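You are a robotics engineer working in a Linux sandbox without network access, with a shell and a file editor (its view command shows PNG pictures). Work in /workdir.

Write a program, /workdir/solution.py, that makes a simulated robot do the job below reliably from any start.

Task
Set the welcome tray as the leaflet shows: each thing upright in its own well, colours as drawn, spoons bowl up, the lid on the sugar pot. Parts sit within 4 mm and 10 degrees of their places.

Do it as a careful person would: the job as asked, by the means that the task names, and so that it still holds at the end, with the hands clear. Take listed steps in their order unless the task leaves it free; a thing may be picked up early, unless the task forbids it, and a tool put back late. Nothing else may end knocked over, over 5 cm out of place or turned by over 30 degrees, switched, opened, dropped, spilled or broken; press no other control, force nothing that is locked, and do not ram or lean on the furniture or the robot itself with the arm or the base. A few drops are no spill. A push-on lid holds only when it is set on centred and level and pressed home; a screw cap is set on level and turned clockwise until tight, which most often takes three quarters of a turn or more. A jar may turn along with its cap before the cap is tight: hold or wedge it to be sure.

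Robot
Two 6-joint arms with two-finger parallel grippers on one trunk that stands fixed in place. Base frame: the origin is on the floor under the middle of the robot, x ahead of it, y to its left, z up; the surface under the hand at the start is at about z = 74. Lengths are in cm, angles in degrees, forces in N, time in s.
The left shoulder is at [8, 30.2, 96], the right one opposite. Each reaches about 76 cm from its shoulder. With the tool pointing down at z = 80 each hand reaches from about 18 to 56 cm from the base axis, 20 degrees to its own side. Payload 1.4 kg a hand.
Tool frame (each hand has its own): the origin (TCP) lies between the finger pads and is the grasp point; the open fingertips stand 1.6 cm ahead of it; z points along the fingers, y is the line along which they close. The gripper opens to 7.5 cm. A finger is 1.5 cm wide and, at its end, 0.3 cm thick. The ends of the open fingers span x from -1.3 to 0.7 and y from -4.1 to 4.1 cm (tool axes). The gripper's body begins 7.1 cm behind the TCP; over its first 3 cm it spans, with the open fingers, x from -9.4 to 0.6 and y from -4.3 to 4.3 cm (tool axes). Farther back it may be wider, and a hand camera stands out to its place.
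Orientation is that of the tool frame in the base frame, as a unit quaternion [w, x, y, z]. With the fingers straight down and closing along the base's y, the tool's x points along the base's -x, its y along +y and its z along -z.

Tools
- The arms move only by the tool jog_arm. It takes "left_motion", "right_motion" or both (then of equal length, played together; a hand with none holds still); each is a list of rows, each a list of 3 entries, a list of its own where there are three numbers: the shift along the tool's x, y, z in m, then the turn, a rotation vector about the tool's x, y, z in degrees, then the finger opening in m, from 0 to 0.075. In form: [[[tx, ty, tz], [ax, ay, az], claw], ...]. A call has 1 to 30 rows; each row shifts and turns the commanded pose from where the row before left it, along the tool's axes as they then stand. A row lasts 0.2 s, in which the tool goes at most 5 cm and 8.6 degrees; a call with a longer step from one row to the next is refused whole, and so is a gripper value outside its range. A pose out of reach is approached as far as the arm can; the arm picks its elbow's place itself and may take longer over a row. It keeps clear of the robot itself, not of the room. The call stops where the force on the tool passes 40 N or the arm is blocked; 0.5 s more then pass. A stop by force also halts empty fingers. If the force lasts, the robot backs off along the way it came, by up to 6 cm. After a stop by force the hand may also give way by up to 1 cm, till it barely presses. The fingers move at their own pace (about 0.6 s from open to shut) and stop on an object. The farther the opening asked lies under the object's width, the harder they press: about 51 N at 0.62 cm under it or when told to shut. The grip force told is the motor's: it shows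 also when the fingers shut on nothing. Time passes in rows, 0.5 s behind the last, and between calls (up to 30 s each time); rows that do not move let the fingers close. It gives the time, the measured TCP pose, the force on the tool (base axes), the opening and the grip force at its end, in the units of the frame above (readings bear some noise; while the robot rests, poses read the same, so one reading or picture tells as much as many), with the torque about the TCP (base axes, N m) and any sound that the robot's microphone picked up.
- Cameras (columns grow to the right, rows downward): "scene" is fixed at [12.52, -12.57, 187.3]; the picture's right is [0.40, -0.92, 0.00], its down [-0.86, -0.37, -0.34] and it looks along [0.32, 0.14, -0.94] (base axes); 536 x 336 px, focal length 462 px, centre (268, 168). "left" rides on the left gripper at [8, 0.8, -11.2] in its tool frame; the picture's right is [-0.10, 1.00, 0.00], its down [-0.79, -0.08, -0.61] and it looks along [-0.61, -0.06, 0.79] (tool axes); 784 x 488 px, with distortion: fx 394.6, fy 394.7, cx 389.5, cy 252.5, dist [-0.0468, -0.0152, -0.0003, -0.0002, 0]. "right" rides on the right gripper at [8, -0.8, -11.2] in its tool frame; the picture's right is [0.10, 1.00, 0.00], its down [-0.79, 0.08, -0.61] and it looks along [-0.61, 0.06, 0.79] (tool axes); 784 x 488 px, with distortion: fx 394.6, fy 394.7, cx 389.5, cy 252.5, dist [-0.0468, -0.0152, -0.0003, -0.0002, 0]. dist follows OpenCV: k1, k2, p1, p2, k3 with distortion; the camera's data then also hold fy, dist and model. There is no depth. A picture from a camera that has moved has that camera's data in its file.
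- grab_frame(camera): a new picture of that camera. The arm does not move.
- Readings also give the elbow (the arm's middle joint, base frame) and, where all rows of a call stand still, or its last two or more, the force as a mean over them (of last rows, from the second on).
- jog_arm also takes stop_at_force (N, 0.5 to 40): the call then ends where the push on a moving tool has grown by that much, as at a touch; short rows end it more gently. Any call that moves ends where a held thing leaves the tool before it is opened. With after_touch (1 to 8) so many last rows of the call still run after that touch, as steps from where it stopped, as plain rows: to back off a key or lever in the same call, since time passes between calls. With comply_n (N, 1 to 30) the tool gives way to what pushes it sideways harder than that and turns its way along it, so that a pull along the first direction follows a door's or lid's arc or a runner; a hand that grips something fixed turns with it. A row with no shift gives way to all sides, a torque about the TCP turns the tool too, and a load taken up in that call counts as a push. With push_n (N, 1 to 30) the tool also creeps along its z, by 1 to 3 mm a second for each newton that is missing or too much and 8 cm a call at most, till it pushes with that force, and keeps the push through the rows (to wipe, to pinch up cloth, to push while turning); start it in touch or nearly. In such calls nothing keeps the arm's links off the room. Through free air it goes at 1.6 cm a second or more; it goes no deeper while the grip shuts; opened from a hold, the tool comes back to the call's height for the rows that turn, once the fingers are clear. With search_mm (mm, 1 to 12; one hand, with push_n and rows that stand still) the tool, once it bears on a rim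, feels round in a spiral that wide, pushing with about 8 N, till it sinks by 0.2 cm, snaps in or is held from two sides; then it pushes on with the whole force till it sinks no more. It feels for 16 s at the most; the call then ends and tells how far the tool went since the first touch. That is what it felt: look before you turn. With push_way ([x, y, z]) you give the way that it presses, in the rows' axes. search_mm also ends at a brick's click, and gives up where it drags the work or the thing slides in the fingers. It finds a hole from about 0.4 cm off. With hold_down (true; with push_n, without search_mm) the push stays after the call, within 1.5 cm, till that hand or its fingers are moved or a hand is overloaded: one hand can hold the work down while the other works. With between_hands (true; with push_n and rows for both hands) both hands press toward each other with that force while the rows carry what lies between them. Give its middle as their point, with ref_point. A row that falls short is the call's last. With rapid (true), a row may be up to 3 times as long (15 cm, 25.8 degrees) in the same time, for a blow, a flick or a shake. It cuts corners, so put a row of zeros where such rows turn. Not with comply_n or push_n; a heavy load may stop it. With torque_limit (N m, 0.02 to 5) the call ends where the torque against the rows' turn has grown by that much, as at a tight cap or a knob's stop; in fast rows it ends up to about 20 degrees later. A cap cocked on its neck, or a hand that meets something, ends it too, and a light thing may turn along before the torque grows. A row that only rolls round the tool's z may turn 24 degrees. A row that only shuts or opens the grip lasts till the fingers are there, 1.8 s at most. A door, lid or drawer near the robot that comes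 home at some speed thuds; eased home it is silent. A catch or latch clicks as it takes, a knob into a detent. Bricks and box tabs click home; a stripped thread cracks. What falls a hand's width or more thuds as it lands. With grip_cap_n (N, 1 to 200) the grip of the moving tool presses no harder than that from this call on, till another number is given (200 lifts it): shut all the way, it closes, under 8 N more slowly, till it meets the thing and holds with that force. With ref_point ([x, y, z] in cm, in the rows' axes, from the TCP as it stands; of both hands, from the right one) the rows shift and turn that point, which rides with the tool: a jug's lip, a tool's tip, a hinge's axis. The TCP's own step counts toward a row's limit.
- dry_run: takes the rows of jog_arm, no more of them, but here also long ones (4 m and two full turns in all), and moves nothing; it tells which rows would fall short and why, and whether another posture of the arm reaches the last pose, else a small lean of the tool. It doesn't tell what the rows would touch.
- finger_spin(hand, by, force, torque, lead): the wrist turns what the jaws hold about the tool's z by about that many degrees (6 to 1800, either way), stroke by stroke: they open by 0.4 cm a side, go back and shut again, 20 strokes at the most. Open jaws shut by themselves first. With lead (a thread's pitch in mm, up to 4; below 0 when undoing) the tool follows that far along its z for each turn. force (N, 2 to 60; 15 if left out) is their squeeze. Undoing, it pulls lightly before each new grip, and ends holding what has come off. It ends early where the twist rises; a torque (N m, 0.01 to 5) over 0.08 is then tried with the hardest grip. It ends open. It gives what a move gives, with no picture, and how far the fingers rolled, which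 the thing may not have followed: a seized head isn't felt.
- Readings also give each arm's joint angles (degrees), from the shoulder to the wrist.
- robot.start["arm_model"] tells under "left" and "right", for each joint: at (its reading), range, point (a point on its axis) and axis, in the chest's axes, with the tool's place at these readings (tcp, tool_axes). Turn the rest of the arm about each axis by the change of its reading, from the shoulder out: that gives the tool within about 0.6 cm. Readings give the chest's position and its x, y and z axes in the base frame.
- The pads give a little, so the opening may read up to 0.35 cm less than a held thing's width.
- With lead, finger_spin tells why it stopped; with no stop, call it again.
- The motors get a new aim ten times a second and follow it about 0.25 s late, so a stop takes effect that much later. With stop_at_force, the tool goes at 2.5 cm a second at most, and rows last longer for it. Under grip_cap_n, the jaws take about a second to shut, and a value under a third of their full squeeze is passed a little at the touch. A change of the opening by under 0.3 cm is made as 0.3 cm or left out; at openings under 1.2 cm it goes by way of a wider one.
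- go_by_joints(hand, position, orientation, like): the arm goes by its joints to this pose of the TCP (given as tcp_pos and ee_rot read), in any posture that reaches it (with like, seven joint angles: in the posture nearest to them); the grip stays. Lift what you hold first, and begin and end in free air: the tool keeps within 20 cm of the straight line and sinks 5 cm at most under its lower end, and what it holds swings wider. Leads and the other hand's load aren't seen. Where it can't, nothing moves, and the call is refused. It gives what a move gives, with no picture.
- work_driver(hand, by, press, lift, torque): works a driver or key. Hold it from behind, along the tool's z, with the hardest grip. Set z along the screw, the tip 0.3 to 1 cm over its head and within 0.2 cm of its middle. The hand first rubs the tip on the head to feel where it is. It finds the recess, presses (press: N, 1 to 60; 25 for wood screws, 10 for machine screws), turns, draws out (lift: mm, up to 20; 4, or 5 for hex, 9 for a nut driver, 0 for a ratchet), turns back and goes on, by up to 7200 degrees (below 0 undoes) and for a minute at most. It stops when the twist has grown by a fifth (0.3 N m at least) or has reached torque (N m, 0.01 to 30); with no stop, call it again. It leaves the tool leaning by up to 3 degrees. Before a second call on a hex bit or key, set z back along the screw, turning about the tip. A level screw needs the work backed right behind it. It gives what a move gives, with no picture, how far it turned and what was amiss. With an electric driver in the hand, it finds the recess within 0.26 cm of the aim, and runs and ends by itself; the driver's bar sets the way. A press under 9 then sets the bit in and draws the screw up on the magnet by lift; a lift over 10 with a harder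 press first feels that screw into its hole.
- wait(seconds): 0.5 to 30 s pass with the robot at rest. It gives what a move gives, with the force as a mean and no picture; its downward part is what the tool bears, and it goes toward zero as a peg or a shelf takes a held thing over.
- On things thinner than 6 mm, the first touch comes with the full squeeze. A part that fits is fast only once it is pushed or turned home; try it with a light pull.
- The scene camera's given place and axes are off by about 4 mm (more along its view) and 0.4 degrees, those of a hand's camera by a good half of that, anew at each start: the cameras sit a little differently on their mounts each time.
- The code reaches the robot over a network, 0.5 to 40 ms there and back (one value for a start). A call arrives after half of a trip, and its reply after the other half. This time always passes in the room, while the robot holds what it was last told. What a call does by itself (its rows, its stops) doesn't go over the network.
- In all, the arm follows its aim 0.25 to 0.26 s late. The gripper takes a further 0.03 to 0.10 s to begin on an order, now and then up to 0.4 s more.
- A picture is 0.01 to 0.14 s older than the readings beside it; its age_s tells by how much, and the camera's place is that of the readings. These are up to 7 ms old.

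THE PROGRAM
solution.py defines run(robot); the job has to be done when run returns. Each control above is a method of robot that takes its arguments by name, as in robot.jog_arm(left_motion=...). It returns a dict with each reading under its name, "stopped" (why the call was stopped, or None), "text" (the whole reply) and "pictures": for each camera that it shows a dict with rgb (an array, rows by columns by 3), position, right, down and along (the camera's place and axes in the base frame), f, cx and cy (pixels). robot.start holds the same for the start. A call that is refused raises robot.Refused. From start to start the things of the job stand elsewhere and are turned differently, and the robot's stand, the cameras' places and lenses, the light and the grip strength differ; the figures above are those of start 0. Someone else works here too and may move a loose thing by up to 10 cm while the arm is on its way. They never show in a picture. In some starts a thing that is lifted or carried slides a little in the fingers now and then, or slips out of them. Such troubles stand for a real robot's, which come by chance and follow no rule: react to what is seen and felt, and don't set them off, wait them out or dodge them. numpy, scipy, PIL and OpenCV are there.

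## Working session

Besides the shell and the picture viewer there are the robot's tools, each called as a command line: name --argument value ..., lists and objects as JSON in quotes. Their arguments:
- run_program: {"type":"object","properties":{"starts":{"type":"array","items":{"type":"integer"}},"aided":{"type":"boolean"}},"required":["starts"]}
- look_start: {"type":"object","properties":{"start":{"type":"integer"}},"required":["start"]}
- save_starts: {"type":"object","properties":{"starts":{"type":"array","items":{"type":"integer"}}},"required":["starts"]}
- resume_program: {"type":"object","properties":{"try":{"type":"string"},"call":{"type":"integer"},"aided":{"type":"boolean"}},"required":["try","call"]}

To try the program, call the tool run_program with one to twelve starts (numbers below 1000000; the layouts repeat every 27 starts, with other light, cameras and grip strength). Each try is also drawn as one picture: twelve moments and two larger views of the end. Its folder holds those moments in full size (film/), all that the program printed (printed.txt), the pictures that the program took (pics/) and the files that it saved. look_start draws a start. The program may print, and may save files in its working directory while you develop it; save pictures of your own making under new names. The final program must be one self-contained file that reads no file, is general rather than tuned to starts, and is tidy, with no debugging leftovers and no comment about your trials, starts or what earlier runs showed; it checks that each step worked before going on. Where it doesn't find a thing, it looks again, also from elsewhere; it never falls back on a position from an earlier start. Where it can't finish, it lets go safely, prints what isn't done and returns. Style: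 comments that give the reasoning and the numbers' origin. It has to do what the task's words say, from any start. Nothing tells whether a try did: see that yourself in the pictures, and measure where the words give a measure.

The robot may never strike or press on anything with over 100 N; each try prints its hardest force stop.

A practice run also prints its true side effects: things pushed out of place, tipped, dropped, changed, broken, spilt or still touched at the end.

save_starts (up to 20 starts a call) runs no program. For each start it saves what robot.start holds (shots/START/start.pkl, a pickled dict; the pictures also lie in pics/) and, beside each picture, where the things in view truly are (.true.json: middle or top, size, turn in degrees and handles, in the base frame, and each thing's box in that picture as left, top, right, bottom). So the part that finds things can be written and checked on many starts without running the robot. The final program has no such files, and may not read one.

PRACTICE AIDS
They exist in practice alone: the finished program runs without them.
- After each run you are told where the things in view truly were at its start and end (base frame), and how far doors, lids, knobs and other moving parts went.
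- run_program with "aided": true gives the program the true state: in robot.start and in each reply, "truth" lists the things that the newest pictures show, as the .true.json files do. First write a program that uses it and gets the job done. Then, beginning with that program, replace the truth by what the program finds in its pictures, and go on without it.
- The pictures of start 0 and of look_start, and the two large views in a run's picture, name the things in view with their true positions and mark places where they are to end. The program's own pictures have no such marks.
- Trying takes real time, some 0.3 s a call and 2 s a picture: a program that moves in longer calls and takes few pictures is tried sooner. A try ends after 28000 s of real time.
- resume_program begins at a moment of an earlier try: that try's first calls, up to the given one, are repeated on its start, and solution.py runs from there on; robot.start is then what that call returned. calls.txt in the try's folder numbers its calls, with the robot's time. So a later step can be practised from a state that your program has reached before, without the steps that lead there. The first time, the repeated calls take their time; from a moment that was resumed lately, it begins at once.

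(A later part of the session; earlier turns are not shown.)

```bash
cd /workdir; cat src/30_camera.py src/40_things.py | head -c 29500
```

```text
# ----------------------------------------------------------------------------------- pictures

def camera_pose(picture):
    m = np.eye(4)
    m[:3] = np.c_[picture["right"], picture["down"], picture["along"], picture["position"]]
    return m


class Lens:
    def __init__(self, picture):
        self.focal = np.array([picture["f"], picture.get("fy", picture["f"])])
        self.centre = np.array([picture["cx"], picture["cy"]])
        self.dist = picture.get("dist", np.zeros(5))
        self.shape = picture["rgb"].shape[:2]

    def rays(self, stride):
        """The direction, in the camera's frame, of every so-many-th pixel."""
        v, u = np.mgrid[stride // 2:self.shape[0]:stride, stride // 2:self.shape[1]:stride]
        pixels = np.stack([u, v], -1)
        rays = np.dstack([(pixels - self.centre) / self.focal, np.ones(u.shape)])
        for _ in range(5):
            rays[..., :2] += (pixels - self.project(rays)) / self.focal
        return rays

    def project(self, points):
        """Pixels of points in the camera's frame; those beside or behind it land off the picture."""
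        depth = np.maximum(points[..., 2], 0.01)
        x, y = points[..., 0] / depth, points[..., 1] / depth
        k1, k2, p1, p2 = self.dist[:4]
        r2 = np.minimum(x * x + y * y, 2.5)
        gain = 1 + k1 * r2 + k2 * r2 * r2
        bent = np.stack([x * gain + 2 * p1 * x * y + p2 * (r2 + 2 * x * x),
                         y * gain + p1 * (r2 + 2 * y * y) + 2 * p2 * x * y], -1)
        return np.clip(bent * self.focal + self.centre, -5000, 5000)

    def free_mask(self, mount=None, width=None, margin=4):
        """Pixels clear of the picture's border, of the hand's body and, given their opening, of the fingers."""
        free = np.zeros(self.shape, np.uint8)
        free[1:-1, 1:-1] = 1
        if mount is not None:
            back = inv(mount)
            for corners in finger_pieces(width) if width is not None else ():
                cv2.fillConvexPoly(free, cv2.convexHull(self.project(apply(back, corners)).astype(np.int32)), 0)
            free[int(self.project(apply(back, np.array([FINGER_FRONT, 0, -5.0])))[1]):] = 0
        return cv2.erode(free, np.ones((2 * margin + 1,) * 2, np.uint8)) > 0


def lookup(image, pixels):
    """The image's values at the nearest pixels; its border stands for all that lies outside."""
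    u = np.clip(np.rint(pixels[..., 0]), 0, image.shape[1] - 1).astype(int)
    v = np.clip(np.rint(pixels[..., 1]), 0, image.shape[0] - 1).astype(int)
    return image[v, u]


def sample(image, pixels):
    """The image's values, interpolated, on a two-dimensional array of pixel positions."""
    return cv2.remap(image, pixels.astype(np.float32), None, cv2.INTER_LINEAR, borderMode=cv2.BORDER_REPLICATE)


class View:
    """A picture with the pose of its camera."""

    def __init__(self, picture, pose, mount=None, width=None):
        self.lens = Lens(picture)
        self.rgb = picture["rgb"]
        self.free = self.lens.free_mask(mount, width)
        self.pose = pose
        self.codes = None

    @property
    def eye(self):
        return self.pose[:3, 3]

    def project(self, points):
        return self.lens.project((points - self.eye) @ self.pose[:3, :3])

    def sees(self, points, blockers=()):
        """Which points are in the picture and behind none of the (solid, pose, margin) blockers."""
        seen = lookup(self.free, self.project(points))
        for solid, pose, grow in blockers:
            if seen.any():
                seen[seen] = ~solid.hides(pose, self.eye, points[seen], grow)
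        return seen

    def classify(self, mat_rgb):
        """Codes each pixel by its colour and the ground behind it.

        The colours are balanced on the mat; `mat_rgb` is how that looked in the camera's last
        picture, and how it looks now is given back.
        """
        rays = self.lens.rays(4) @ self.pose[:3, :3].T
        ground = np.full(rays.shape[:2], 3, np.uint8)
        for label, area, z in ((1, TABLE, TABLE_Z), (0, MAT, MAT_Z), (1, RACK, RACK_Z), (2, TRAY, MAT_Z), (2, TRAY, TRAY_Z)):
            ground[inside(self.eye + rays * (self.eye[2] - z) / np.maximum(-rays[..., 2:], 0.01), area)] = label
        seen = self.rgb[2::4, 2::4][(ground == 0) & self.free[2::4, 2::4]]
        if mat_rgb is not None:
            seen = seen[abs(features(seen) - features(mat_rgb)).max(1) < 0.5]
        if len(seen) > 600 or mat_rgb is None:
            mat_rgb = np.median(seen, 0) if len(seen) else MAT_RGB
        # A bright mat may be its sheen as well as the exposure, so brightness is only half evened out.
        balance = ((features(MAT_RGB) - features(mat_rgb)) * (1, 1, 0.5)).astype(np.float32)
        steps = squash(features(cv2.GaussianBlur(self.rgb, (3, 3), 0)) + balance) * LEVELS
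        cell = np.ravel_multi_index(tuple(np.moveaxis(steps.astype(int), -1, 0)), LEVELS, mode="clip")
        ground = cv2.resize(ground, self.rgb.shape[1::-1], interpolation=cv2.INTER_NEAREST).astype(np.int32)
        self.codes = (ground * CELLS + cell).astype(np.int32)
        return mat_rgb

    def without(self, blockers):
        """A copy in which the pixels that show the hand or these (solid, pose, margin) blockers tell nothing."""
        masked = copy.copy(self)
        masked.codes = np.where(self.free, self.codes, np.int32(BLANK))
        for solid, pose, grow in blockers:
            corners = (apply(pose, solid.corners) - self.eye) @ self.pose[:3, :3]
            if corners[:, 2].min() > 1:
                hull = cv2.convexHull(self.lens.project(corners).astype(np.int32))
                cv2.fillConvexPoly(masked.codes, hull, BLANK)
                cv2.polylines(masked.codes, [hull], True, BLANK, 1 + int(max(grow, 0) * 2 * self.lens.focal[0] / corners[:, 2].mean()))
        return masked

    def evidence(self, colours, pixels):
        return EVIDENCE[colours, lookup(self.codes, pixels)]

    def edges(self, points, along, outward, span, strength):
        """Looks for an edge within `span` pixels across each point of an outline.

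        strength(change, spots) rates the relative change of colour, going inward, at each spot.
        Gives each edge's pixel, its direction across, and a weight that is 0 where there is none.
        """
        pixels = self.project(points)
        tangent = unit(self.project(points + 0.01 * along) - pixels)
        across = np.c_[-tangent[:, 1], tangent[:, 0]]
        across *= np.sign(((self.project(points + 0.01 * outward) - pixels) * across).sum(1))[:, None]
        pitch = 0.5 if span < 8 else 1.0
        steps = np.arange(-span - 2 * pitch, span + 2.1 * pitch, pitch)
        spots = pixels[:, None] + steps[:, None] * across[:, None]
        colour = sum(sample(self.rgb, spots + k * tangent[:, None]).astype(np.float32) for k in (-1.5, 0, 1.5)) / 3
        # 10 grey levels keep the grain of dark parts from counting as a large relative change.
        change = (colour[:, :-2] - colour[:, 2:]) / (2 * pitch) / (colour.mean(1, keepdims=True) + 10)
        rating, steps = strength(change, spots[:, 1:-1], across), steps[1:-1]
        rating = rating * lookup(self.free, spots[:, 1:-1])
        peak = (rating[:, 1:-1] >= rating[:, :-2]) & (rating[:, 1:-1] >= rating[:, 2:])
        k = np.argmax(rating[:, 1:-1] * peak * np.exp(-0.5 * (steps[1:-1] / span) ** 2), 1) + 1
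        rows = np.arange(len(k))
        before, best, after = rating[rows, k - 1], rating[rows, k], rating[rows, k + 1]
        offset = steps[k] + pitch * np.clip(0.5 * (before - after) / np.minimum(before - 2 * best + after, -1e-6), -1, 1)
        weight = np.clip((best - 0.025) / 0.08, 0, 1) * peak[rows, k - 1]
        return pixels + offset[:, None] * across, across, weight

    def linearise(self, points, centre, found, across):
        """How far the points project from the edges found, and how that changes if they move together."""
        pixels = self.project(points)
        slope = np.stack([((self.project(points + 0.001 * axis) - pixels) * across).sum(1) for axis in (X, Y, Z)], 1) * 1000
        return ((pixels - found) * across).sum(1), np.c_[slope, np.cross(points - centre, slope) * np.radians(1)]


def robust(miss, weight, span):
    """Weights (1 / pixel squared) that fade for edges far off.

    Neighbouring points err together, so each counts as a third of a measurement.
    """
    sigma = max(span / 3.5, 0.6)
    return weight / (1 + (miss / sigma) ** 2) ** 2 / sigma ** 2 / 3


def narrowing(span):
    """Search widths, in pixels, from a first one down to the finest."""
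    spans = [span]
    while spans[-1] > 3:
        spans.append(spans[-1] * 0.72)
    return spans + [2.5]


def align(view, guess, doubt, blockers, tries=1):
    """Sets the view's pose so that the furniture's edges fit its picture.

    `guess` and its covariance `doubt` are what was known before.  With several tries the fit also
    starts from poses scattered accordingly.  Gives the information matrix of the picture alone and
    how many edge points fit, as a count and as a share of those in sight.
    """
    view.pose = guess
    points, outward, change, when = np.split(LANDMARKS, [3, 6, 9], axis=1)
    facing = np.sign(((view.eye - points) * outward).sum(1))
    keep = (when[:, 0] == 0) | (when[:, 0] == facing)
    for solid, pose, grow in blockers:
        keep[keep] = ~solid.hides(pose, view.eye, points[keep], grow)
    points, outward, change = points[keep], outward[keep], change[keep]
    firm = inv(doubt)
    wobble = np.sqrt(np.trace(doubt[:3, :3])) / 25 + np.radians(np.sqrt(np.trace(doubt[3:, 3:])))
    first_span = np.clip(1.5 * view.lens.focal[0] * wobble, 5, 20)
    scatter = np.random.default_rng(0).multivariate_normal(np.zeros(6), doubt, tries)
    scatter[0] = 0
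    best = (0, 0.0, guess, np.zeros((6, 6)))
    for step in scatter:
        view.pose = nudge(guess, step)
        for span in narrowing(first_span):
            i = view.sees(points)
            if i.sum() < 12:
                break
            found, across, weight = view.edges(points[i], np.cross(Z, outward[i]), outward[i], span,
                                               lambda c, *_: (c * change[i, None]).sum(-1))
            miss, slope = view.linearise(points[i], view.eye, found, across)
            w = robust(miss, weight, span)
            information = slope.T * w @ slope
            pull = slope.T * w @ miss - firm @ between(guess, view.pose)
            view.pose = nudge(view.pose, np.linalg.solve(information + firm, pull))
        else:
            fits = (abs(miss) < 1) & (weight > 0.1)
            if fits.sum() > best[0]:
                best = (fits.sum(), fits.mean(), view.pose, information)
    view.pose = best[2]
    return best[3], best[0], best[1]


def find_tray(picture):
    """The base frame's pose in the tray's frame, from the scene camera; None if the tray is hidden."""
    view = View(picture, camera_pose(picture))
    # Seen from above at one pixel a centimetre, the mat is bluish, the tray and the table reddish.
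    xs, ys = np.arange(-5.0, 100), np.arange(-100.0, 100)
    pixels = view.project(grid(xs, ys, [MAT_Z + 1])).reshape(len(xs), len(ys), 2)
    colour = sample(view.rgb, pixels).astype(np.float32)
    redness = np.clip((colour[..., 0] - colour[..., 2]) / (colour[..., 0] + colour[..., 2] + 30), -0.15, 0.15)
    plan = grid(np.arange(-25.0, 16), np.arange(-48.0, 49))
    pattern = np.where(inside(plan, MAT) & ~inside(plan, TRAY) & ~inside(plan, RACK), -1, 1).reshape(41, 97)
    match = cv2.matchTemplate(redness * lookup(view.free, pixels), (pattern - pattern.mean()).astype(np.float32), cv2.TM_CCORR)
    i, j = np.unravel_index(match.argmax(), match.shape)
    base = shift(-25 - xs[i], -48 - ys[j])
    guess = base @ camera_pose(picture)
    # The camera is off by 0.4 cm and 0.4 degrees; the tray's place and heading are still rough.
    carry = lever(guess[:3, 3] - (0, 0, TRAY_Z))
    rough = carry @ spread((1.5, 1.5, 0.01), (0.01, 0.01, 2)) @ carry.T
    doubt = rough + spread(0.4, 0.4)
    _, count, _ = align(view, guess, doubt, [(solid, np.eye(4), -0.1) for solid in FURNITURE], tries=30)
    if count < 150:
        return None
    step = inv(carry) @ rough @ inv(doubt) @ between(guess, view.pose)
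    return shift(step[0], step[1]) @ turn(Z, step[5]) @ base


def inside(points, area, margin=0.0):
    (x0, x1), (y0, y1) = area[:2]
    x, y = points[..., 0], points[..., 1]
    return (x > x0 - margin) & (x < x1 + margin) & (y > y0 - margin) & (y < y1 + margin)


# ------------------------------------------------------------------------ finding and measuring

FIXED = [(solid, np.eye(4), -0.1) for solid in FURNITURE]


def ground_height(points):
    return np.select([inside(points, TRAY), inside(points, RACK), inside(points, MAT)], [TRAY_Z, RACK_Z, MAT_Z], TABLE_Z)


def lowered(kind, poses):
    """The poses moved up or down until the thing just touches the ground."""
    points = apply(poses, kind.bumpers)
    return shift(z=(ground_height(points) - points[..., 2]).max(-1)) @ poses


def support(kind, poses, views, count):
    """The evidence for each pose, summed over its silhouettes, and their area; both in square cm."""
    points = apply(poses, kind.points[:count]).astype(np.float32)
    areas = kind.areas[:count] * (SKIN / count)
    total = area = 0
    for view in views:
        sight = view.eye - apply(poses[0], kind.middle)
        own = unit(sight) @ poses[:, :3, :3]
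        weight = np.maximum(own @ areas.T, 0) * kind.bare[(own @ SIGHTS.T).argmax(1), :count] * min(30 / np.linalg.norm(sight), 1)
        codes = lookup(view.codes, view.project(points))
        total = total + (EVIDENCE[kind.colours[:count], codes] * weight).sum(1)
        area = area + ((codes != BLANK) * weight).sum(1)
    return total, area


def best_views(views, centre, size, most):
    """The views that show most of a ball, from near by and from different sides."""
    ball = centre + size * grid(*[(-0.6, 0, 0.6)] * 3)
    sights = np.array([view.eye - centre for view in views])
    merit = np.array([np.mean(lookup(view.codes, view.project(ball)) != BLANK) for view in views])
    merit = merit * (merit > 0.3) / np.maximum(np.linalg.norm(sights, axis=1), 20) ** 2
    chosen = []
    while len(chosen) < most and merit.max() > 0:
        k = merit.argmax()
        chosen.append(views[k])
        merit *= np.clip(angle_between(sights, sights[k]) / 30 + 0.2, 0, 1)
        merit[k] = 0
    return chosen


def search_pose(kind, spot, views, rng):
    """The pose near a spot that the colours support best: a random search for each way of lying."""
    def placed(xy, spin):
        return lowered(kind, shift(xy[:, 0], xy[:, 1]) @ spin @ shift(*-kind.middle))

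    results = []
    for rest in kind.rests:
        turns = kind.symmetry > 0 or abs(rest[2, 2]) < 0.9
        count = 500 if turns else 80
        xy = spot[:2] + rng.normal(0, 0.4 * kind.size, (count, 2))
        spin = turn(Z, rng.uniform(0, 360, count)) @ rest
        order = np.argsort(-support(kind, placed(xy, spin), views, 80)[0])[:12]
        xy, spin = xy[order], spin[order]
        for scale in (1, 0.6, 0.35, 0.2):
            parent = np.arange(120) % len(xy)
            moves = scale * (np.arange(120) >= len(xy))
            xy = xy[parent] + rng.normal(0, 0.6, (120, 2)) * moves[:, None]
            flips = 180 * (rng.random(120) < 0.25 * (moves > 0))
            spin = turn(Z, turns * (rng.normal(0, 25, 120) * moves + flips)) @ spin[parent]
            poses = placed(xy, spin)
            scores = support(kind, poses, views, int(110 / scale))[0]
            order = np.argsort(-scores)[:int(2 + 6 * scale)]
            xy, spin = xy[order], spin[order]
        results.append(poses[order[0]])
        # Astride an edge of the mat or the tray a thing leans, by up to some 25 degrees.
        around = np.c_[xy[0] + 0.8 * kind.size * grid((-1, 1), (-1, 1)), np.zeros(4)]
        if np.ptp(ground_height(around)) > 0 and rest is kind.rests[0]:
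            for scale in (1, 0.7, 0.45, 0.3, 0.2):
                parent = np.arange(200) % len(xy)
                moves = scale * (np.arange(200) >= len(xy))[:, None]
                xy = xy[parent] + rng.normal(0, 0.5, (200, 2)) * moves
                wobble = np.tile(np.eye(4), (200, 1, 1))
                wobble[:, :3, :3] = Rotation.from_rotvec(rng.normal(0, 14, (200, 3)) * moves, degrees=True).as_matrix()
                spin = wobble @ spin[parent]
                poses = placed(xy, spin)
                order = np.argsort(-support(kind, poses, views, int(110 / scale))[0])[:5]
                xy, spin = xy[order], spin[order]
            results.append(poses[order[0]])
    return np.array(results)


def outline(kind, pose, view, blockers):
    """Visible points on the silhouettes of a thing's solids: place, direction along, outward, colour."""
    parts = []
    for solid in kind.outlined:
        corners = apply(pose, solid.corners)
        local = (corners - view.eye) @ view.pose[:3, :3]
        flat = (local[:, :2] / np.maximum(local[:, 2:], 0.1)).astype(np.float32)
        ring = corners[cv2.convexHull(flat * 400, returnPoints=False)[:, 0]]
        sides = np.roll(ring, -1, 0) - ring
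        lengths = np.linalg.norm(np.cross(sides, unit(ring - view.eye)), axis=1) + 1e-9
        ends = np.cumsum(lengths)
        pitch = local[:, 2].mean() / 110          # some 3.5 pixels
        marks = np.arange(pitch / 2, ends[-1], pitch)
        k = np.searchsorted(ends, marks)
        points = ring[k] + sides[k] * (1 - (ends[k] - marks) / lengths[k])[:, None]
        outward = unit(np.cross(sides[k], points - view.eye))
        outward *= np.sign(((points - corners.mean(0)) * outward).sum(1))[:, None]
        seen = view.sees(points, [(s, pose, 0.02) for s in kind.solids if s is not solid] + blockers)
        parts.append([a[seen] for a in (points, unit(sides[k]), outward, np.full(len(k), COLOURS.index(solid.colour)))])
    return [np.concatenate(column) for column in zip(*parts)]


def outline_edges(kind, pose, view, blockers, span):
    """Seeks a thing's outline in a view: the misses in pixels, their derivative and their weights."""
    points, along, outward, colours = outline(kind, pose, view, blockers)
    if len(points) < 8:
        return np.zeros(0), np.zeros((0, 6)), np.zeros(0)

    def strength(change, spots, across):
        """An edge counts for more where the thing's colour lies inside it and not outside."""
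        inner, outer = (view.evidence(colours[:, None], spots + k * across[:, None]) for k in (-2, 2.5))
        return np.linalg.norm(change, axis=-1) * np.clip(0.5 + 0.3 * inner - 0.25 * outer, 0.15, 1)

    found, across, weight = view.edges(points, along, outward, span, strength)
    return *view.linearise(points, apply(pose, kind.middle), found, across), weight


def fit_outline(kind, guess, doubt, views, blockers, reach=0.5):
    """Fits a pose to the edges within `reach` cm of its outline in the views.

    `doubt` is the covariance of the guess, about the thing's middle.  Gives the pose, its
    covariance and the share of the visible outline that lies on an edge.
    """
    centred = start = guess @ shift(*kind.middle)
    firm = inv(doubt)
    blockers = [b for b in blockers if b[2] < 0 or np.linalg.norm(b[1][:2, 3] - guess[:2, 3]) < 22]
    scale = [view.lens.focal[0] / np.linalg.norm(view.eye - start[:3, 3]) for view in views]
    for width in narrowing(np.clip(reach * max(scale), 3, 22)) + [2.5]:
        information, pull, hits = firm.copy(), firm @ between(centred, start), [np.zeros(0)]
        for view, pixels_per_cm in zip(views, scale):
            span = max(width * pixels_per_cm / max(scale), 2.5)
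            miss, slope, weight = outline_edges(kind, centred @ shift(*-kind.middle), view, blockers, span)
            w = robust(miss, weight, span)
            # Blur and rounded edges may shift a whole outline in or out, by half a pixel or so.
            swell = slope.T @ w / (w.sum() + 1 / 0.5 ** 2)
            information += slope.T * w @ slope - np.outer(swell, slope.T @ w)
            pull -= slope.T * w @ miss - swell * (w @ miss)
            hits.append((abs(miss) < 1.3) * np.minimum(weight * 5, 1))
        centred = nudge(centred, np.linalg.solve(information, pull))
    hits = np.concatenate(hits)
    return centred @ shift(*-kind.middle), inv(information), hits.sum() / max(len(hits), 30)


def levelled(kind, pose):
    """The pose set flat on the ground in the nearest way of lying, and by what angle it was turned."""
    options = []
    for rest in kind.rests:
        up = rest[2, :3]                  # the thing's own direction that points up when it lies so
        here = pose[2, :3]
        for k in range(kind.symmetry or 1):
            spin = 360 * k / kind.symmetry if kind.symmetry else np.degrees(np.arctan2(here[1], here[0]) - np.arctan2(up[1], up[0]))
            options.append(pose[:3, :3] @ turn(Z, spin)[:3, :3] @ up)
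    up = max(options, key=lambda u: u[2])
    angle = angle_between(up, Z)
    centred = nudge(pose @ shift(*kind.middle), np.r_[0, 0, 0, unit(np.cross(up, Z)) * angle])
    return lowered(kind, centred @ shift(*-kind.middle)), angle


RESTING = spread((1, 1, 0.03), (0.2, 0.2, 15))


def astride(kind, pose):
    """Whether the thing stands so near a step in the ground that it may lean."""
    points = apply(pose, kind.bumpers)
    return np.ptp([ground_height(points + d) for d in grid((-0.4, 0.4), (-0.4, 0.4), [0])]) > 0


def measure(kind, guess, views, blockers, reach=0.5):
    """The pose of a thing at rest, and the share of its outline that fits."""
    pose, _, share = fit_outline(kind, guess, spread(0.6, 10), views, blockers, reach)
    flat, angle = levelled(kind, pose)
    leans = astride(kind, pose)
    if angle < (8 if leans else 25):
        flat, _, flat_share = fit_outline(kind, flat, RESTING, views, blockers, 0.3)
        if angle < 3 or flat_share > share - (0.04 if leans else 0.15):
            return flat, flat_share
    return pose, share


def best_heading(kind, pose, views):
    """A cup's pose turned to where its handle shows beside it; the glossy wall itself tells little."""
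    poses = pose @ turn(Z, np.arange(0, 360, 4))
    scores = support(HANDLE, poses, [view.without([(kind.solids[0], pose, 0.15)]) for view in views], 400)[0]
    return poses[sum(np.roll(scores, k) for k in (-1, 0, 0, 1)).argmax()]


def identify(name, spot, views, blockers, rng):
    """The likeliest pose of a named thing near a spot, as a Thing with its merits; None if it isn't there."""
    kind = KINDS[name]
    poses = search_pose(kind, spot, views, rng)
    total, area = support(kind, poses, views, SKIN)
    best = None
    for k in np.nonzero((total > 0.8 * total.max()) & (total > 0.15 * (area + 5)))[0]:
        pose, share = measure(kind, poses[k], views, blockers)
        if name == "cup":
            pose, share = measure(kind, best_heading(kind, pose, views), views, blockers, 0.3)
        thing = Thing(name, pose)
        (fitting,), (shown,) = support(kind, pose[None], views, SKIN)
        thing.colour, thing.share = fitting / (shown + 5), share
        # Things stand far more often than they lie, and lie far more often than they stand on their heads.
        thing.merit = fitting / len(views) * (0.5 + share) * np.interp(pose[2, 2], (-1, 0, 0.8), (0.75, 0.92, 1))
        if inside(thing.centre, TABLE) and thing.colour > 0.12 and share > 0.25 and (not best or thing.merit > best.merit):
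            best = thing
    return best


class Thing:
    def __init__(self, name, pose):
        self.name, self.kind, self.pose = name, KINDS[name], pose
        self.home = None            # the step of the leaflet that it fulfils
        self.seated = False         # whether it stands in a well or slot

    @property
    def centre(self):
        return apply(self.pose, self.kind.middle)

    def blockers(self, grow=0.1):
        return [(solid, self.pose, grow) for solid in self.kind.solids]

    def prisms(self):
        """For each solid the circle or the rectangle round its plan, whichever is smaller."""
        for solid in self.kind.solids:
            corners = apply(self.pose, solid.corners)
            plan, top = corners[:, :2].astype(np.float32), corners[:, 2].max()
            middle, radius = cv2.minEnclosingCircle(plan)
            centre, (a, b), heading = cv2.minAreaRect(plan)
            yield (*middle, 0, 0, 0, radius, top) if np.pi * radius ** 2 < a * b else (*centre, heading, a / 2, b / 2, 0, top)


def find_things(missing, views, known, rng):
    """Looks in the views for the named things, apart from the known ones; gives those it finds."""
    missing, found = list(missing), []
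    xs, ys = (np.arange(low, high, 0.6) for low, high in TABLE)
    voxels = grid(xs, ys, (0.7, 1.9, 3.1, 4.3))
    voxels[:, 2] += ground_height(voxels)
    pixels = [view.project(voxels).astype(np.float32) for view in views]
    for _ in range(3):
        others = [b for thing in known + found for b in thing.blockers(0.15)]
        rest = [view.without(others) for view in views]
        codes = np.array([lookup(view.codes, p) for view, p in zip(rest, pixels)])
        sightings = (codes != BLANK).sum(0)
        spots = []
        for name in set(missing):
            colours = np.unique(KINDS[name].colours[:8])
            # A point inside a thing shows one of its colours in every picture.
            heat = (EVIDENCE[colours].max(0)[codes].sum(0) / (sightings + 1)).reshape(len(xs), len(ys), -1)
            heat = cv2.GaussianBlur(np.maximum(heat, 0).sum(-1).astype(np.float32), None, 1.3)
            peaks = np.argwhere((heat == cv2.dilate(heat, np.ones((7, 7)))) & (heat > 0.12))
            peaks = sorted(peaks, key=lambda p: -heat[tuple(p)])[:missing.count(name) + 3]
            spots += [(name, np.array([xs[i], ys[j], MAT_Z + 2])) for i, j in peaks]
        offers = []
        for name, spot in spots:
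            shown = best_views(rest, spot, 3, 6)
            offers.append(identify(name, spot, shown, others + FIXED, rng) if len(shown) >= 2 else None)
        # Of the offers for one place the one that explains most wins; of the places, the clearest.
        winners = []
        for thing in sorted(filter(None, offers), key=lambda t: -t.merit):
            if not any(overlap(thing, other) for other in known + found + winners):
                winners.append(thing)
        before = len(found)
        for thing in sorted(winners, key=lambda t: -t.colour * t.share):
            if thing.name in missing:
                found.append(thing)
                missing.remove(thing.name)
        if not missing or len(found) == before:
            break
    for thing in found:
        others = [b for other in known + found if other is not thing for b in other.blockers()]
        shown = best_views([view.without(others) for view in views], thing.centre, thing.kind.size, 6)
        if shown:
            thing.pose, thing.share = measure(thing.kind, thing.pose, shown, others + FIXED)
    return found


def overlap(a, b):
    """Whether two things reach into each other by more than the pictures' errors explain."""
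    if np.linalg.norm(a.centre - b.centre) > a.kind.size + b.kind.size:
        return False
    for first, second in ((a, b), (b, a)):
        points = apply(inv(second.pose) @ first.pose, np.vstack([first.kind.bumpers, first.kind.middle]))
        if (second.kind.hull.depth(points) > 0.5).any():
            return True
    return False
```

```bash
cd /workdir; cat src/30_camera.py src/40_things.py | tail -c +29501; cat src/50_arm.py
```

```text
# ------------------------------------------------------------------------------------- an arm

class Calibration:
    """Kalman filter for how an arm's true pose differs from what its motors read."""

    # Standard deviations beforehand, sized to the errors of some millimetres and 2 to 6 degrees.
    OFFSET, SAG, PLAY, FOOT, MOUNT, DRIFT = (slice(*s) for s in ((0, 6), (6, 12), (12, 18), (18, 24), (24, 30), (30, 36)))
    SIGMA = np.r_[1.2, 0.8, 0.8, 2.0, 2.0, 2.5,         # zero of each joint
                  0.01, 0.1, 0.1, 0.25, 0.25, 0.1,      # sag, in degrees per N m of the arm's weight
                  [0.07] * 6,                           # backlash
                  0.8, 0.8, 0.4, 0.5, 0.6, 0.6,         # the arm's foot against the tray
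                  [0.25] * 3, [0.25] * 3,               # the camera on the hand
                  [0.04] * 3, [0.07] * 3]               # the rest, which changes with the posture

    def __init__(self, foot):
        self.nominal_foot = foot
        self.state = np.zeros(len(self.SIGMA))
        self.doubt = np.diag(self.SIGMA ** 2)
        self.sightings = 0

    @property
    def foot(self):
        return nudge(self.nominal_foot, self.state[self.FOOT])

    @property
    def mount_error(self):
        return nudge(np.eye(4), self.state[self.MOUNT])

    @staticmethod
    def axes(frames):
        return np.stack([f[..., :3, k] for f, k in zip(frames, (2, 1, 1, 1, 2, 0))], -2)

    def weight_torques(self, frames):
        """Of the links' rough masses (kg) on each joint, in N m."""
        joints = np.stack([f[..., :3, 3] for f in frames[:6]], -2)
        hand = frames[5][..., :3, 3] + 6 * frames[5][..., :3, 0]
        loads = (((joints[..., 1, :] + joints[..., 2, :]) / 2, 1.5, 2), ((joints[..., 2, :] + joints[..., 3, :]) / 2, 1.0, 3),
                 (joints[..., 4, :], 0.5, 4), (hand, 1.0, 6))
        moment = sum(np.cross(at[..., None, :] - joints, -0.0981 * mass * Z) * (np.arange(6) < borne_by)[:, None]
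                     for at, mass, borne_by in loads)
        return (moment * self.axes(frames)).sum(-1)

    def joint_error(self, q, play=0.0):
        s = self.state
        return s[self.OFFSET] + s[self.SAG] * self.weight_torques(forward(q)) + s[self.PLAY] * play

    def predict(self, q, play, mount):
        """The camera's pose at the joint readings q, and its derivative by the state."""
        frames = [self.foot @ f for f in forward(q + self.joint_error(q, play))]
        tool = frames[6]
        camera = nudge(tool @ self.mount_error @ mount, self.state[self.DRIFT])
        eye = camera[:3, 3]
        joints = np.array([np.r_[np.cross(axis, eye - f[:3, 3]) * np.radians(1), axis]
                           for f, axis in zip(frames, self.axes(frames))]).T
        return camera, np.hstack([joints, joints * self.weight_torques(frames), joints * play, lever(eye - self.foot[:3, 3]),
                                  lever(eye - tool[:3, 3]) @ np.kron(np.eye(2), tool[:3, :3]), np.eye(6)])

    def moved(self, by):
        """What was learnt about the drift fades over some 30 degrees of joint travel."""
        keep = np.ones(len(self.state))
        keep[self.DRIFT] = np.exp(-np.linalg.norm(by) / 30)
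        self.state *= keep
        self.doubt = self.doubt * np.outer(keep, keep) + np.diag(self.SIGMA ** 2 * (1 - keep ** 2))

    def learn(self, slope, step, information):
        """Takes in a fit that moved the camera by `step` from the prediction."""
        # No picture is trusted beyond 0.2 mm and 0.04 degrees; the first ones less, as the
        # derivatives are still taken some degrees away from the truth.
        floor = spread(0.02, 0.04) * (100 if self.sightings < 2 else 1)
        before = slope @ self.doubt @ slope.T
        pull = (information + inv(before)) @ step
        gain = self.doubt @ slope.T @ inv(np.eye(6) + information @ (before + floor))
        self.state = self.state + gain @ pull
        self.doubt = self.doubt - gain @ information @ slope @ self.doubt
        self.doubt = (self.doubt + self.doubt.T) / 2
        self.sightings += 1


# Friction leaves each joint about so many degrees short of its aim.
LAG = np.array([0.1, 0.32, 0.16, 0.2, 0.2, 0.13])


class Arm:
    """One arm.  `joints`, `tool` and all targets are true values; only `read` and `aim` are the motors'."""

    def __init__(self, robot, name, base):
        self.robot, self.name = robot, name
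        self.foot_in_base = shift(6, 30 * SIDE[name], 96)
        self.calibration = Calibration(base @ self.foot_in_base)
        self.play = np.zeros(6)
        self.reply = robot.start
        self.read = self.aim = self.to_joints(self.reading())
        self.dragged = self.aim             # where friction alone would leave the joints
        self.bias = np.zeros(6)             # how far from there they read when nothing is in the way
        self.width = self.opening = min(robot.start[name + "_width"], FULLY_OPEN)
        picture = robot.start["pictures"][name]
        self.lens = Lens(picture)
        self.given_mount = inv(self.reading()) @ camera_pose(picture)
        self.mount = self.given_mount       # the camera's true pose on the fingers' frame
        self.mat_rgb = None
        self.load = None                    # the thing in the hand
        self.taken = self.hold = None       # its pose in the tool's frame when it was gripped, and now
        self.parked = False

    def reading(self):
        w, x, y, z = self.reply[self.name + "_ee_rot"]
        m = shift(*self.reply[self.name + "_tcp_pos"])
        m[:3, :3] = Rotation.from_quat([x, y, z, w]).as_matrix()
        return m

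    def to_joints(self, tool_in_base):
        return inverse(inv(self.foot_in_base) @ tool_in_base)

    def note(self, read):
        """Takes a new joint reading.  Backlash changes sides within 0.3 degrees of travel."""
        if np.isfinite(read).all():
            self.play = np.clip(self.play + (read - self.read) / 0.3, -1, 1)
            self.calibration.moved(read - self.read)
            self.read = read

    @property
    def flange(self):
        """From the end of the kinematic chain to the fingers' frame."""
        return self.calibration.mount_error @ self.given_mount @ inv(self.mount)

    @property
    def tool(self):
        return self.calibration.predict(self.read, self.play, self.given_mount)[0] @ inv(self.mount)

    @property
    def joints(self):
        return self.read + self.calibration.joint_error(self.read, self.play)

    def pose_at(self, q):
        return self.calibration.foot @ forward(q)[6] @ self.flange

    def solve(self, tools):
        return inverse(inv(self.calibration.foot) @ tools @ inv(self.flange))

    def slack(self, q):
        """Degrees to the nearest joint stop; -inf beyond reach."""
        read = q - self.calibration.state[Calibration.OFFSET]
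        return np.nan_to_num(np.minimum(read - JOINT_LOW, JOINT_HIGH - read).min(-1), nan=-np.inf)

    def within_reach(self, column):
        """Joint angles for column coordinates; the wrist is drawn in and tilted where it has to be."""
        column = np.array(column)
        column[..., 1] = np.minimum(column[..., 1], np.sqrt(np.maximum((REACH - 0.4) ** 2 - column[..., 2] ** 2, 0)))
        q = from_column(column)
        offset = self.calibration.state[Calibration.OFFSET]
        q[..., 3] = np.clip(q[..., 3], JOINT_LOW[3] + offset[3] + 1, JOINT_HIGH[3] + offset[3] - 1)
        return q

    def raised(self, q, by):
        return self.within_reach(to_column(q) + (0, 0, by, 0, 0, 0))

    def for_motors(self, q):
        return q - self.calibration.joint_error(q, self.play)

    def rows(self, aims):
        tools = forward(np.vstack([self.aim, aims]))[6]
        steps = inv(tools[:-1]) @ tools[1:]
        spins = Rotation.from_matrix(steps[:, :3, :3]).as_rotvec(degrees=True)
        return {self.name + "_motion": [[(s[:3, 3] / 100).tolist(), r.tolist(), self.opening / 100]
                                        for s, r in zip(steps, spins)]}

    def send(self, aims, **options):
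        """Plays motor aims, one a row; raises Trouble if the arm was stopped or fell short."""
        self.parked = False
        for k in range(0, len(aims), 30):
            part = aims[k:k + 30]
            self.reply = self.robot.jog_arm(**self.rows(part), **options)
            self.width = self.reply[self.name + "_width"]
            self.note(self.to_joints(self.reading()))
            for self.aim in part:
                self.dragged = np.clip(self.dragged, self.aim - LAG, self.aim + LAG)
            if self.reply["stopped"] or "out of reach" in self.reply["text"]:
                self.aim = self.dragged = self.read
                raise Trouble(f"the {self.name} arm was stopped: {self.reply['stopped'] or 'out of reach'}")

    def paced(self, aims, pace):
        """Rows along a dense path of motor aims, of `pace` cm or 7.5 degrees at most.

        They start gently and end more gently still, so that the soft arm comes to rest without swinging.
        """
        aims = np.vstack([self.aim, aims])
        tools = forward(aims)[6]
        steps = inv(tools[:-1]) @ tools[1:]
        spin = np.degrees(Rotation.from_matrix(steps[:, :3, :3]).magnitude())
        time = np.r_[0, np.cumsum(np.maximum(np.linalg.norm(steps[:, :3, 3], axis=1) / pace, spin / 7.5) + 1e-6)]
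        for count in itertools.count(2):
            k = np.arange(count)
            ticks = np.cumsum(np.minimum(np.minimum((k + 1) / 2.5, ((count - k) / 3.5) ** 1.5), 1))
            if ticks[-1] >= time[-1]:
                ticks = np.r_[ticks / ticks[-1], 1] * time[-1]
                return np.stack([np.interp(ticks, time, column) for column in aims.T], 1)

    def follow(self, path, pace=4.0):
        """Travels along a dense path of joint angles."""
        self.send(self.paced(self.for_motors(path), pace))
        self.bias = self.dragged - self.read

    def travel_to(self, poses):
        """By how much the motors have to turn for the tool to go from where it is to these poses."""
        path = self.solve(np.array([self.tool, *poses]))
        if self.slack(path[1:]).min() < -4 or not np.isfinite(path).all():
            raise Trouble(f"the {self.name} arm does not reach there")
        return self.for_motors(path[1:]) - self.for_motors(path[0])

    def glide(self, target, pace=1.2, touching=False):
        """Moves the tool straight to a pose near by, leading each joint by its lag.

        Against something in the way it presses with about 0.5 N for each millimetre left to go.
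        """
        if not touching:
            self.bias = self.dragged - self.read
        here = self.tool
        step = between(here, target)
        path = self.read + self.bias + self.travel_to([nudge(here, t * step) for t in np.linspace(0, 1, 7)[1:]])
        way = np.clip((path[-1] - self.dragged) / 0.12, -1, 1)
        self.send(self.paced(path + LAG * way + (self.aim - self.dragged) * (1 - abs(way)), pace))

    def stir(self, radius):
        """Circles about the present aim, so that a thing pressed on a rim finds the opening."""
        angles = np.radians(np.arange(0, 481, 40))
        radii = radius * np.minimum(np.minimum(angles, angles[::-1]) / 1.2, 1)
        self.send(self.aim + self.travel_to(shift(radii * np.cos(angles), radii * np.sin(angles)) @ self.tool))

    def relax(self):
        """Takes off whatever push the arm exerts; friction keeps it where it is."""
        self.send(self.paced([self.read + self.bias], 1.0))

    def open(self, opening):
        self.opening = float(min(opening, FULLY_OPEN))
        self.send([self.aim] * 2)

    def shut(self, force):
        self.opening = 0.0
        self.send([self.aim] * 4, grip_cap_n=force)

    def allows(self, path):
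        """Whether the controller, which keeps the arm off the robot itself, would follow this path."""
        aims = self.paced(self.for_motors(path), 2.5)
        aims = aims[np.unique(np.linspace(0, len(aims) - 1, 30).round().astype(int))]
        try:
            return "fall short" not in self.robot.dry_run(**self.rows(aims))["text"]
        except self.robot.Refused:
            return False

    def balls(self):
        """Balls that cover the hand and what it holds."""
        balls = hand_balls(max(self.width, self.opening))
        if self.load:
            points = apply(self.hold, self.load.kind.bumpers)
            balls = np.vstack([balls, np.c_[points, np.zeros(len(points))]])
        return balls

    def look(self, blockers):
        """Takes a picture, finds the camera's true pose from it and improves the calibration."""
        picture = self.robot.grab_frame(camera=self.name)["pictures"][self.name]
        self.note(self.to_joints(camera_pose(picture) @ inv(self.given_mount)))
        view = View(picture, None, self.mount, self.width)
        view.read, view.play = self.read, self.play
        if self.load:
            blockers = blockers + [(solid, self.tool @ self.hold, 0.4) for solid in self.load.kind.solids]
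        cal = self.calibration
        guess, slope = cal.predict(self.read, self.play, self.given_mount)
        doubt = slope @ cal.doubt @ slope.T
        unsure = np.sqrt(np.trace(doubt[3:, 3:]))
        for tries, wider in ((60 if unsure > 2 else 8 if unsure > 0.6 else 1, 1), (12, 6)):
            information, count, share = align(view, guess, wider * doubt, blockers, tries)
            # While the arm is uncalibrated, only a wide view of the wells rules out a false fit.
            if share > 0.5 and count > (120 if unsure > 2 else 20 * wider ** 0.5):
                cal.learn(slope, between(guess, view.pose), information)
                break
        view.pose = cal.predict(self.read, self.play, self.given_mount)[0]
        self.mat_rgb = view.classify(self.mat_rgb)
        return view

    def realign(self, view, blockers):
        """Sets the pose of an earlier view anew, with all that has been learnt since."""
        cal = copy.deepcopy(self.calibration)
        cal.moved(np.inf)
        guess, slope = cal.predict(view.read, view.play, self.given_mount)
        if align(view, guess, slope @ cal.doubt @ slope.T, blockers)[2] < 0.5:
            view.pose = guess
        self.mat_rgb = view.classify(self.mat_rgb)

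    def find_fingers(self, views):
        """Fits the camera's place on the hand to the open fingers, which alone stay sharp in the views' mean."""
        mean = copy.copy(views[0])
        mean.rgb = np.mean([view.rgb for view in views], 0, dtype=np.float32)
        mean.free, mean.pose = self.lens.free_mask(), self.given_mount.copy()
        parts = []
        for side in (1, -1):
            corners = (FINGER_OUTLINE + self.width / 2 * Y) * (1, side, 1)
            for a, b, count in zip(corners, corners[1:], (14, 8, 3, 2, 10, 16)):
                parts += [(a + (b - a) * (k + 0.5) / count, side * unit(b - a)) for k in range(count)]
        points, along = np.array(parts).transpose(1, 0, 2)
        outward = unit(np.cross(along, points - mean.eye))
        outward *= np.sign(outward[25, 2])          # point 25 is on a fingertip's end
        for span in narrowing(14) + [2.5] * 2:
            found, across, weight = mean.edges(points, along, outward, span, lambda c, *_: -c.sum(-1) / 1.7)
            miss, slope = mean.linearise(points, mean.eye, found, across)
            slope, w, firm = slope[:, :3], robust(miss, weight, span), np.eye(3) / 0.25 ** 2
            pull = slope.T * w @ miss + firm @ (self.given_mount[:3, 3] - mean.eye)
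            mean.pose[:3, 3] += np.linalg.solve(slope.T * w @ slope + firm, pull)
        self.mount = mean.pose


def route(arm, start, end, room, balls, margin=1.5):
    """A dense path of joint angles between two postures that keeps clear of the room, or None.

    The lowest path is preferred, since a thing that slips out of the fingers then falls least.
    """
    a, b = to_column(start), to_column(end)
    ends = arm.pose_at(np.array([start, end]))
    clear = np.minimum(room.clearance(ends, balls), margin) - 0.1
    for rise, pull_in in ((0, 0), (2, 0), (4, 0), (6, 0), (8, 0), (11, 0), (8, 6), (12, 6), (15, 10), (18, 14)):
        top = max(a[2], b[2]) + rise
        first, last = a.copy(), b.copy()
        first[2] = last[2] = top
        t = np.linspace(0, 1, 36)[:, None]
        across = first + (last - first) * t - pull_in * np.sin(np.pi * t) * (0, 1, 0, 0, 0, 0)
        up, down = (np.linspace(*pair, 2 + int(abs(pair[0][2] - pair[1][2]))) for pair in ((a, first), (last, b)))
        path = arm.within_reach(np.vstack([up, across, down]))
        path[0], path[-1] = start, end
        if arm.slack(path[2:-2]).min() < min(0, *arm.slack(path[[0, -1]])) or not np.isfinite(path).all():
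            continue
        # Near its ends a path may be as tight as they are.
        poses = arm.pose_at(path)
        aside = np.linalg.norm(poses[:, None, :2, 3] - ends[:, :2, 3], axis=-1) + abs(path[:, None, 5] - path[[0, -1], 5]) / 10
        if (room.clearance(poses, balls) >= np.minimum((clear + 0.5 * np.maximum(aside - 0.3, 0)).min(1), margin)).all():
            return path
    return None
```

```bash
cd /workdir; cat src/55_plan.py
```

```text
# ------------------------------------------------------------------------------------ planning

# The tool's angle from a thing's axis; when it is positive, the camera's side is the lower one.
# Only -35 and 55 to 62 clear the table both while a thing lies and once it stands.
LEANS = (-150, -120, -90, -60, -35, -28, -15, 0, 12, 24, 36, 46, 55, 62, 75, 90, 120, 150)
GRIP = [("tool", float, (4, 4)), ("width", float), ("span", float), ("cost", float)]
PAD = np.array([-0.2, 0, 0.6])   # the middle of the part of the pads that grips
TAKE, RELEASE = 1.0, 0.6         # how much wider than a thing the fingers open


def grips(headings, width, heights, leans=LEANS, asides=(0,), depths=(PAD[2],), span=None, cost=0.0):
    """Tool poses in a thing's frame; of each list of places the first is the best.

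    The pads hold the thing `width` apart, at the tool's z `depths`; on the way they pass its `span`.
    """
    return np.array([(shift(z=height) @ turn(Z, heading) @ shift(aside) @ turn(Y, 180 - lean) @ shift(-PAD[0], 0, -depth),
                      width, span or width, cost + 0.6 * i + 0.5 * abs(aside) + k)
                     for heading, lean, aside, (i, height), (k, depth)
                     in itertools.product(headings, leans, asides, enumerate(heights), enumerate(depths))], GRIP)


def carton_grips(depth, width, heights):
    return np.r_[grips([0], width, heights, depths=(0.6, 1.1)),
                 grips([90], depth, heights, asides=(0, width / 4, -width / 4))]


GRIPS = {
    **{name: carton_grips(2.2, 4.6, (4.6, 5.4, 3.4)) for name in KINDS if "tea" in name},
    "shortbread": carton_grips(1.6, 3.0, (5.6, 6.5, 4.0)),
    "milk": np.r_[grips([0], 4.2, (4.9, 4.0)), grips([0], 2.85, [8.55], cost=3)],
    "card": grips([90, 270], 0.1, (9.0, 8.0), asides=(0, 3, -3), span=1.0),
    **{name: grips([0], 4.0, (3.3, 3.8, 2.5)) for name in KINDS if "jam" in name},
    "pot": grips([0], 5.2, (3.0, 3.4)),
    "lid": grips([0], 1.3, [2.3], depths=[1.05]),
    "spoon": np.r_[grips([0], 2.1, [9.0]), grips([0], 0.75, (5.5, 4.5), leans=(46, 55, 62, 75, 90), span=2.1, cost=1)],
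    **{name: grips([0], 3.4, (2.7, 2.2, 1.7), depths=(0.6, 1.1), span=3.6) for name in KINDS if "capsule" in name},
    "cup": grips(np.arange(0, 360, 15), 5.7, (4.4, 3.4)),
}


def way_up(tools, up=Z):
    """The steepest direction in which the fingers can leave a thing."""
    closing = tools[..., :3, 1]
    return unit(up - closing * (closing @ up)[..., None])


@functools.lru_cache(maxsize=None)
def usable_grips(name, up):
    """Which grips the open hand can take from above, if `up` is that direction in the thing's frame."""
    kind, tools, up = KINDS[name], GRIPS[name]["tool"], unit(np.array(up))
    usable = (tools[:, :3, 2] @ up < -0.2) & (abs(tools[:, :3, 1] @ up) < 0.45)
    balls = hand_balls(GRIPS[name]["span"][usable] + TAKE)
    centres, way = apply(tools[usable], balls[..., :3]), way_up(tools[usable], up)
    depth = np.full(centres.shape[:2], -np.inf)
    for height in (0, 0.7, 1.5, 2.5, 4, 6, 8):
        points = centres + height * way[:, None]
        near = np.linalg.norm(points - kind.middle, axis=-1) < kind.size + balls[..., 3] + 0.3
        for solid in kind.solids:
            depth[near] = np.maximum(depth[near], solid.depth(points[near]))
    usable[usable] = (depth + balls[..., 3]).max(1, initial=-1) < -0.15
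    return usable


def equivalents(kind, poses):
    """The poses spun about the thing's own axis in all ways that look the same."""
    return (poses[..., None, :, :] @ turn(Z, np.linspace(0, 360, kind.symmetry or 24, endpoint=False))).reshape(-1, 4, 4)


def resting_places(thing, room):
    """Poses on the freest spots of the mat: upright and, for a thing that isn't, also lying."""
    kind = thing.kind
    points = grid(*[np.arange(low + 2.5, high - 2.4, 1.0) for low, high in MAT], [85.0])
    walls = Obstacles([(*p[:6], 100) for p in room.prisms if p[6] > MAT_Z])
    merit = walls.distance(points) - 0.002 * abs(points[:, 1]) + 0.002 * points[:, 0]
    attitudes = [turn(Z, yaw) for yaw in range(0, 360 // kind.symmetry if kind.symmetry else 1, 30)]
    if thing.pose[2, 2] < 0.7:
        lying = levelled(kind, thing.pose)[0] if thing.pose[2, 2] > -0.7 else kind.rests[1]
        attitudes += [turn(Z, yaw) @ shift(*-lying[:3, 3]) @ lying for yaw in range(0, 360, 30)]
    places = []
    for _ in range(20):
        spot = points[merit.argmax()]
        merit[np.linalg.norm(points - spot, axis=1) < 6] = -np.inf
        poses = lowered(kind, shift(*spot) @ np.array(attitudes) @ shift(*-kind.middle))
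        plans = apply(poses, kind.bumpers) * (1, 1, 0) + (0, 0, 85)
        places += list(poses[(walls.distance(plans).min(1) > 0.9) & inside(plans, MAT, -0.5).all(1)])
    return np.array(places).reshape(-1, 4, 4)


def rate(arm, tools, openings, room, fussy):
    """Joint angles and costs of tool poses; `fussy` weighs the lean, which spoils the view of a well."""
    joints = arm.solve(tools)
    slack = arm.slack(joints)
    i = np.nonzero(slack > 1)[0]
    lifted = tools[i].copy()
    lifted[:, :3, 3] += 3 * way_up(lifted)
    slack[i] = np.minimum(slack[i], arm.slack(arm.solve(lifted)) + 1)
    i = np.nonzero(slack > 1)[0]
    cost = np.full(len(tools), np.inf)
    for part in np.array_split(i, 1 + len(i) // 3000):
        gap = np.minimum(room.clearance(tools[part], hand_balls(openings[part])), 1.5)
        lean = np.degrees(np.arctan2(-tools[part, 2, 0], -tools[part, 2, 2]))
        awkward = fussy[part] * (np.maximum(abs(lean - 10) - 15, 0) / 12) ** 2 + 8 * tools[part, 2, 1] ** 2
        cost[part] = np.where(gap > 0.17, 1.2 / np.maximum(gap, 0.1) - 0.8 + 12 / (slack[part] + 1) + awkward, np.inf)
    return joints, cost


class Plan:
    """The cheapest chain of moves that brings a thing to one of its goals.

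    A place is a set of equivalent poses: where the thing is, its goal, or a resting place.  The
    table lists which arm can hold it at which pose with which grip; a move joins two rows that
    share arm and grip.
    """
    START, GOAL = 0, 1
    MOVE = 10.0                   # the cost of one more move, against that of tight or awkward ones
    ROW = [("arm", int), ("pose", int), ("grip", int), ("joints", float, 6), ("cost", float)]

    def __init__(self, thing, starts, goals, arms, room):
        """`starts` and `goals` are lists of (pose, extra cost)."""
        self.thing, self.arms, self.room, self.grips = thing, arms, room, GRIPS[thing.name]
        places = [starts, goals] + [[(pose, 0.0)] for pose in resting_places(thing, room)]
        entries = [(same, k, price) for k, place in enumerate(places) for pose, price in place
                   for same in equivalents(thing.kind, pose)]
        self.poses, self.place, self.price = (np.array(column) for column in zip(*entries))
        self.fussy = np.where(self.place == self.GOAL, 1.0, 0.3)
        self.table = self.rows(self.place <= self.GOAL)
        self.searched = False
        self.solve()

    def rows(self, which):
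        usable = np.zeros((len(self.poses), len(self.grips)), bool)
        for k in np.nonzero(which)[0]:
            usable[k] = usable_grips(self.thing.name, tuple((self.poses[k, 2, :3] * 25).round() + 0.0))
        pose, grip = np.nonzero(usable)
        tools = self.poses[pose] @ self.grips["tool"][grip]
        openings = self.grips["span"][grip] + np.where(self.place[pose] == self.GOAL, RELEASE, TAKE)
        tables = []
        for k, arm in enumerate(self.arms):
            joints, cost = rate(arm, tools, openings, self.room, self.fussy[pose])
            table = np.zeros(len(pose), self.ROW)
            table["arm"], table["pose"], table["grip"] = k, pose, grip
            table["joints"], table["cost"] = joints, cost + self.price[pose]
            tables.append(table[np.isfinite(cost)])
        return np.concatenate(tables)

    def solve(self):
        """Finds the cost to go from each place; resting places count only if there's no easy direct move."""
        t = self.table
        place = self.place[t["pose"]]
        self.to_go = np.full(self.place.max() + 1, np.inf)
        self.to_go[self.GOAL] = 0
        for _ in range(5):
            self.arrive = np.where(place == self.START, np.inf, t["cost"] + self.to_go[place])
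            finish = np.full((len(self.arms), len(self.grips)), np.inf)
            np.minimum.at(finish, (t["arm"], t["grip"]), self.arrive)
            self.leave = self.MOVE + t["cost"] + self.grips["cost"][t["grip"]] + finish[t["arm"], t["grip"]]
            np.minimum.at(self.to_go, place, self.leave)
        self.cost = self.to_go[self.START]
        if self.cost > 2 * self.MOVE + 2 and not self.searched:
            self.searched = True
            self.table = np.r_[t, self.rows(self.place > self.GOAL)]
            self.solve()

    def first_move(self):
        """The table's rows for taking the thing and for setting it down."""
        t = self.table
        take = t[np.where(self.place[t["pose"]] == self.START, self.leave, np.inf).argmin()]
        return take, t[np.where((t["arm"] == take["arm"]) & (t["grip"] == take["grip"]), self.arrive, np.inf).argmin()]

    def forbid(self, row):
        """Strikes out a row that proved impossible, and all with nearly the same posture."""
        t = self.table
        self.table = t[(t["arm"] != row["arm"]) | (abs(t["joints"] - row["joints"]).max(1) > 8)]
        self.solve()

    def targets(self, arm, opening, room):
        """Where to set the thing down as it really lies in the hand: pose, joint angles and place, best first."""
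        tools = self.poses @ inv(arm.hold)
        joints, cost = rate(arm, tools, np.full(len(tools), opening - 0.1), room, self.fussy)
        # Setting it down anywhere, or back where it was, is better than having to let it fall.
        cost += self.price + np.minimum(self.to_go, 100)[self.place] + 100 * (self.place == self.START)
        cost[(tools[:, 2, 2] > -0.2) | (abs(tools[:, 2, 1]) > 0.45)] = np.inf
        return [(self.poses[k], joints[k], self.place[k]) for k in np.argsort(cost)[:np.isfinite(cost).sum()]]
```

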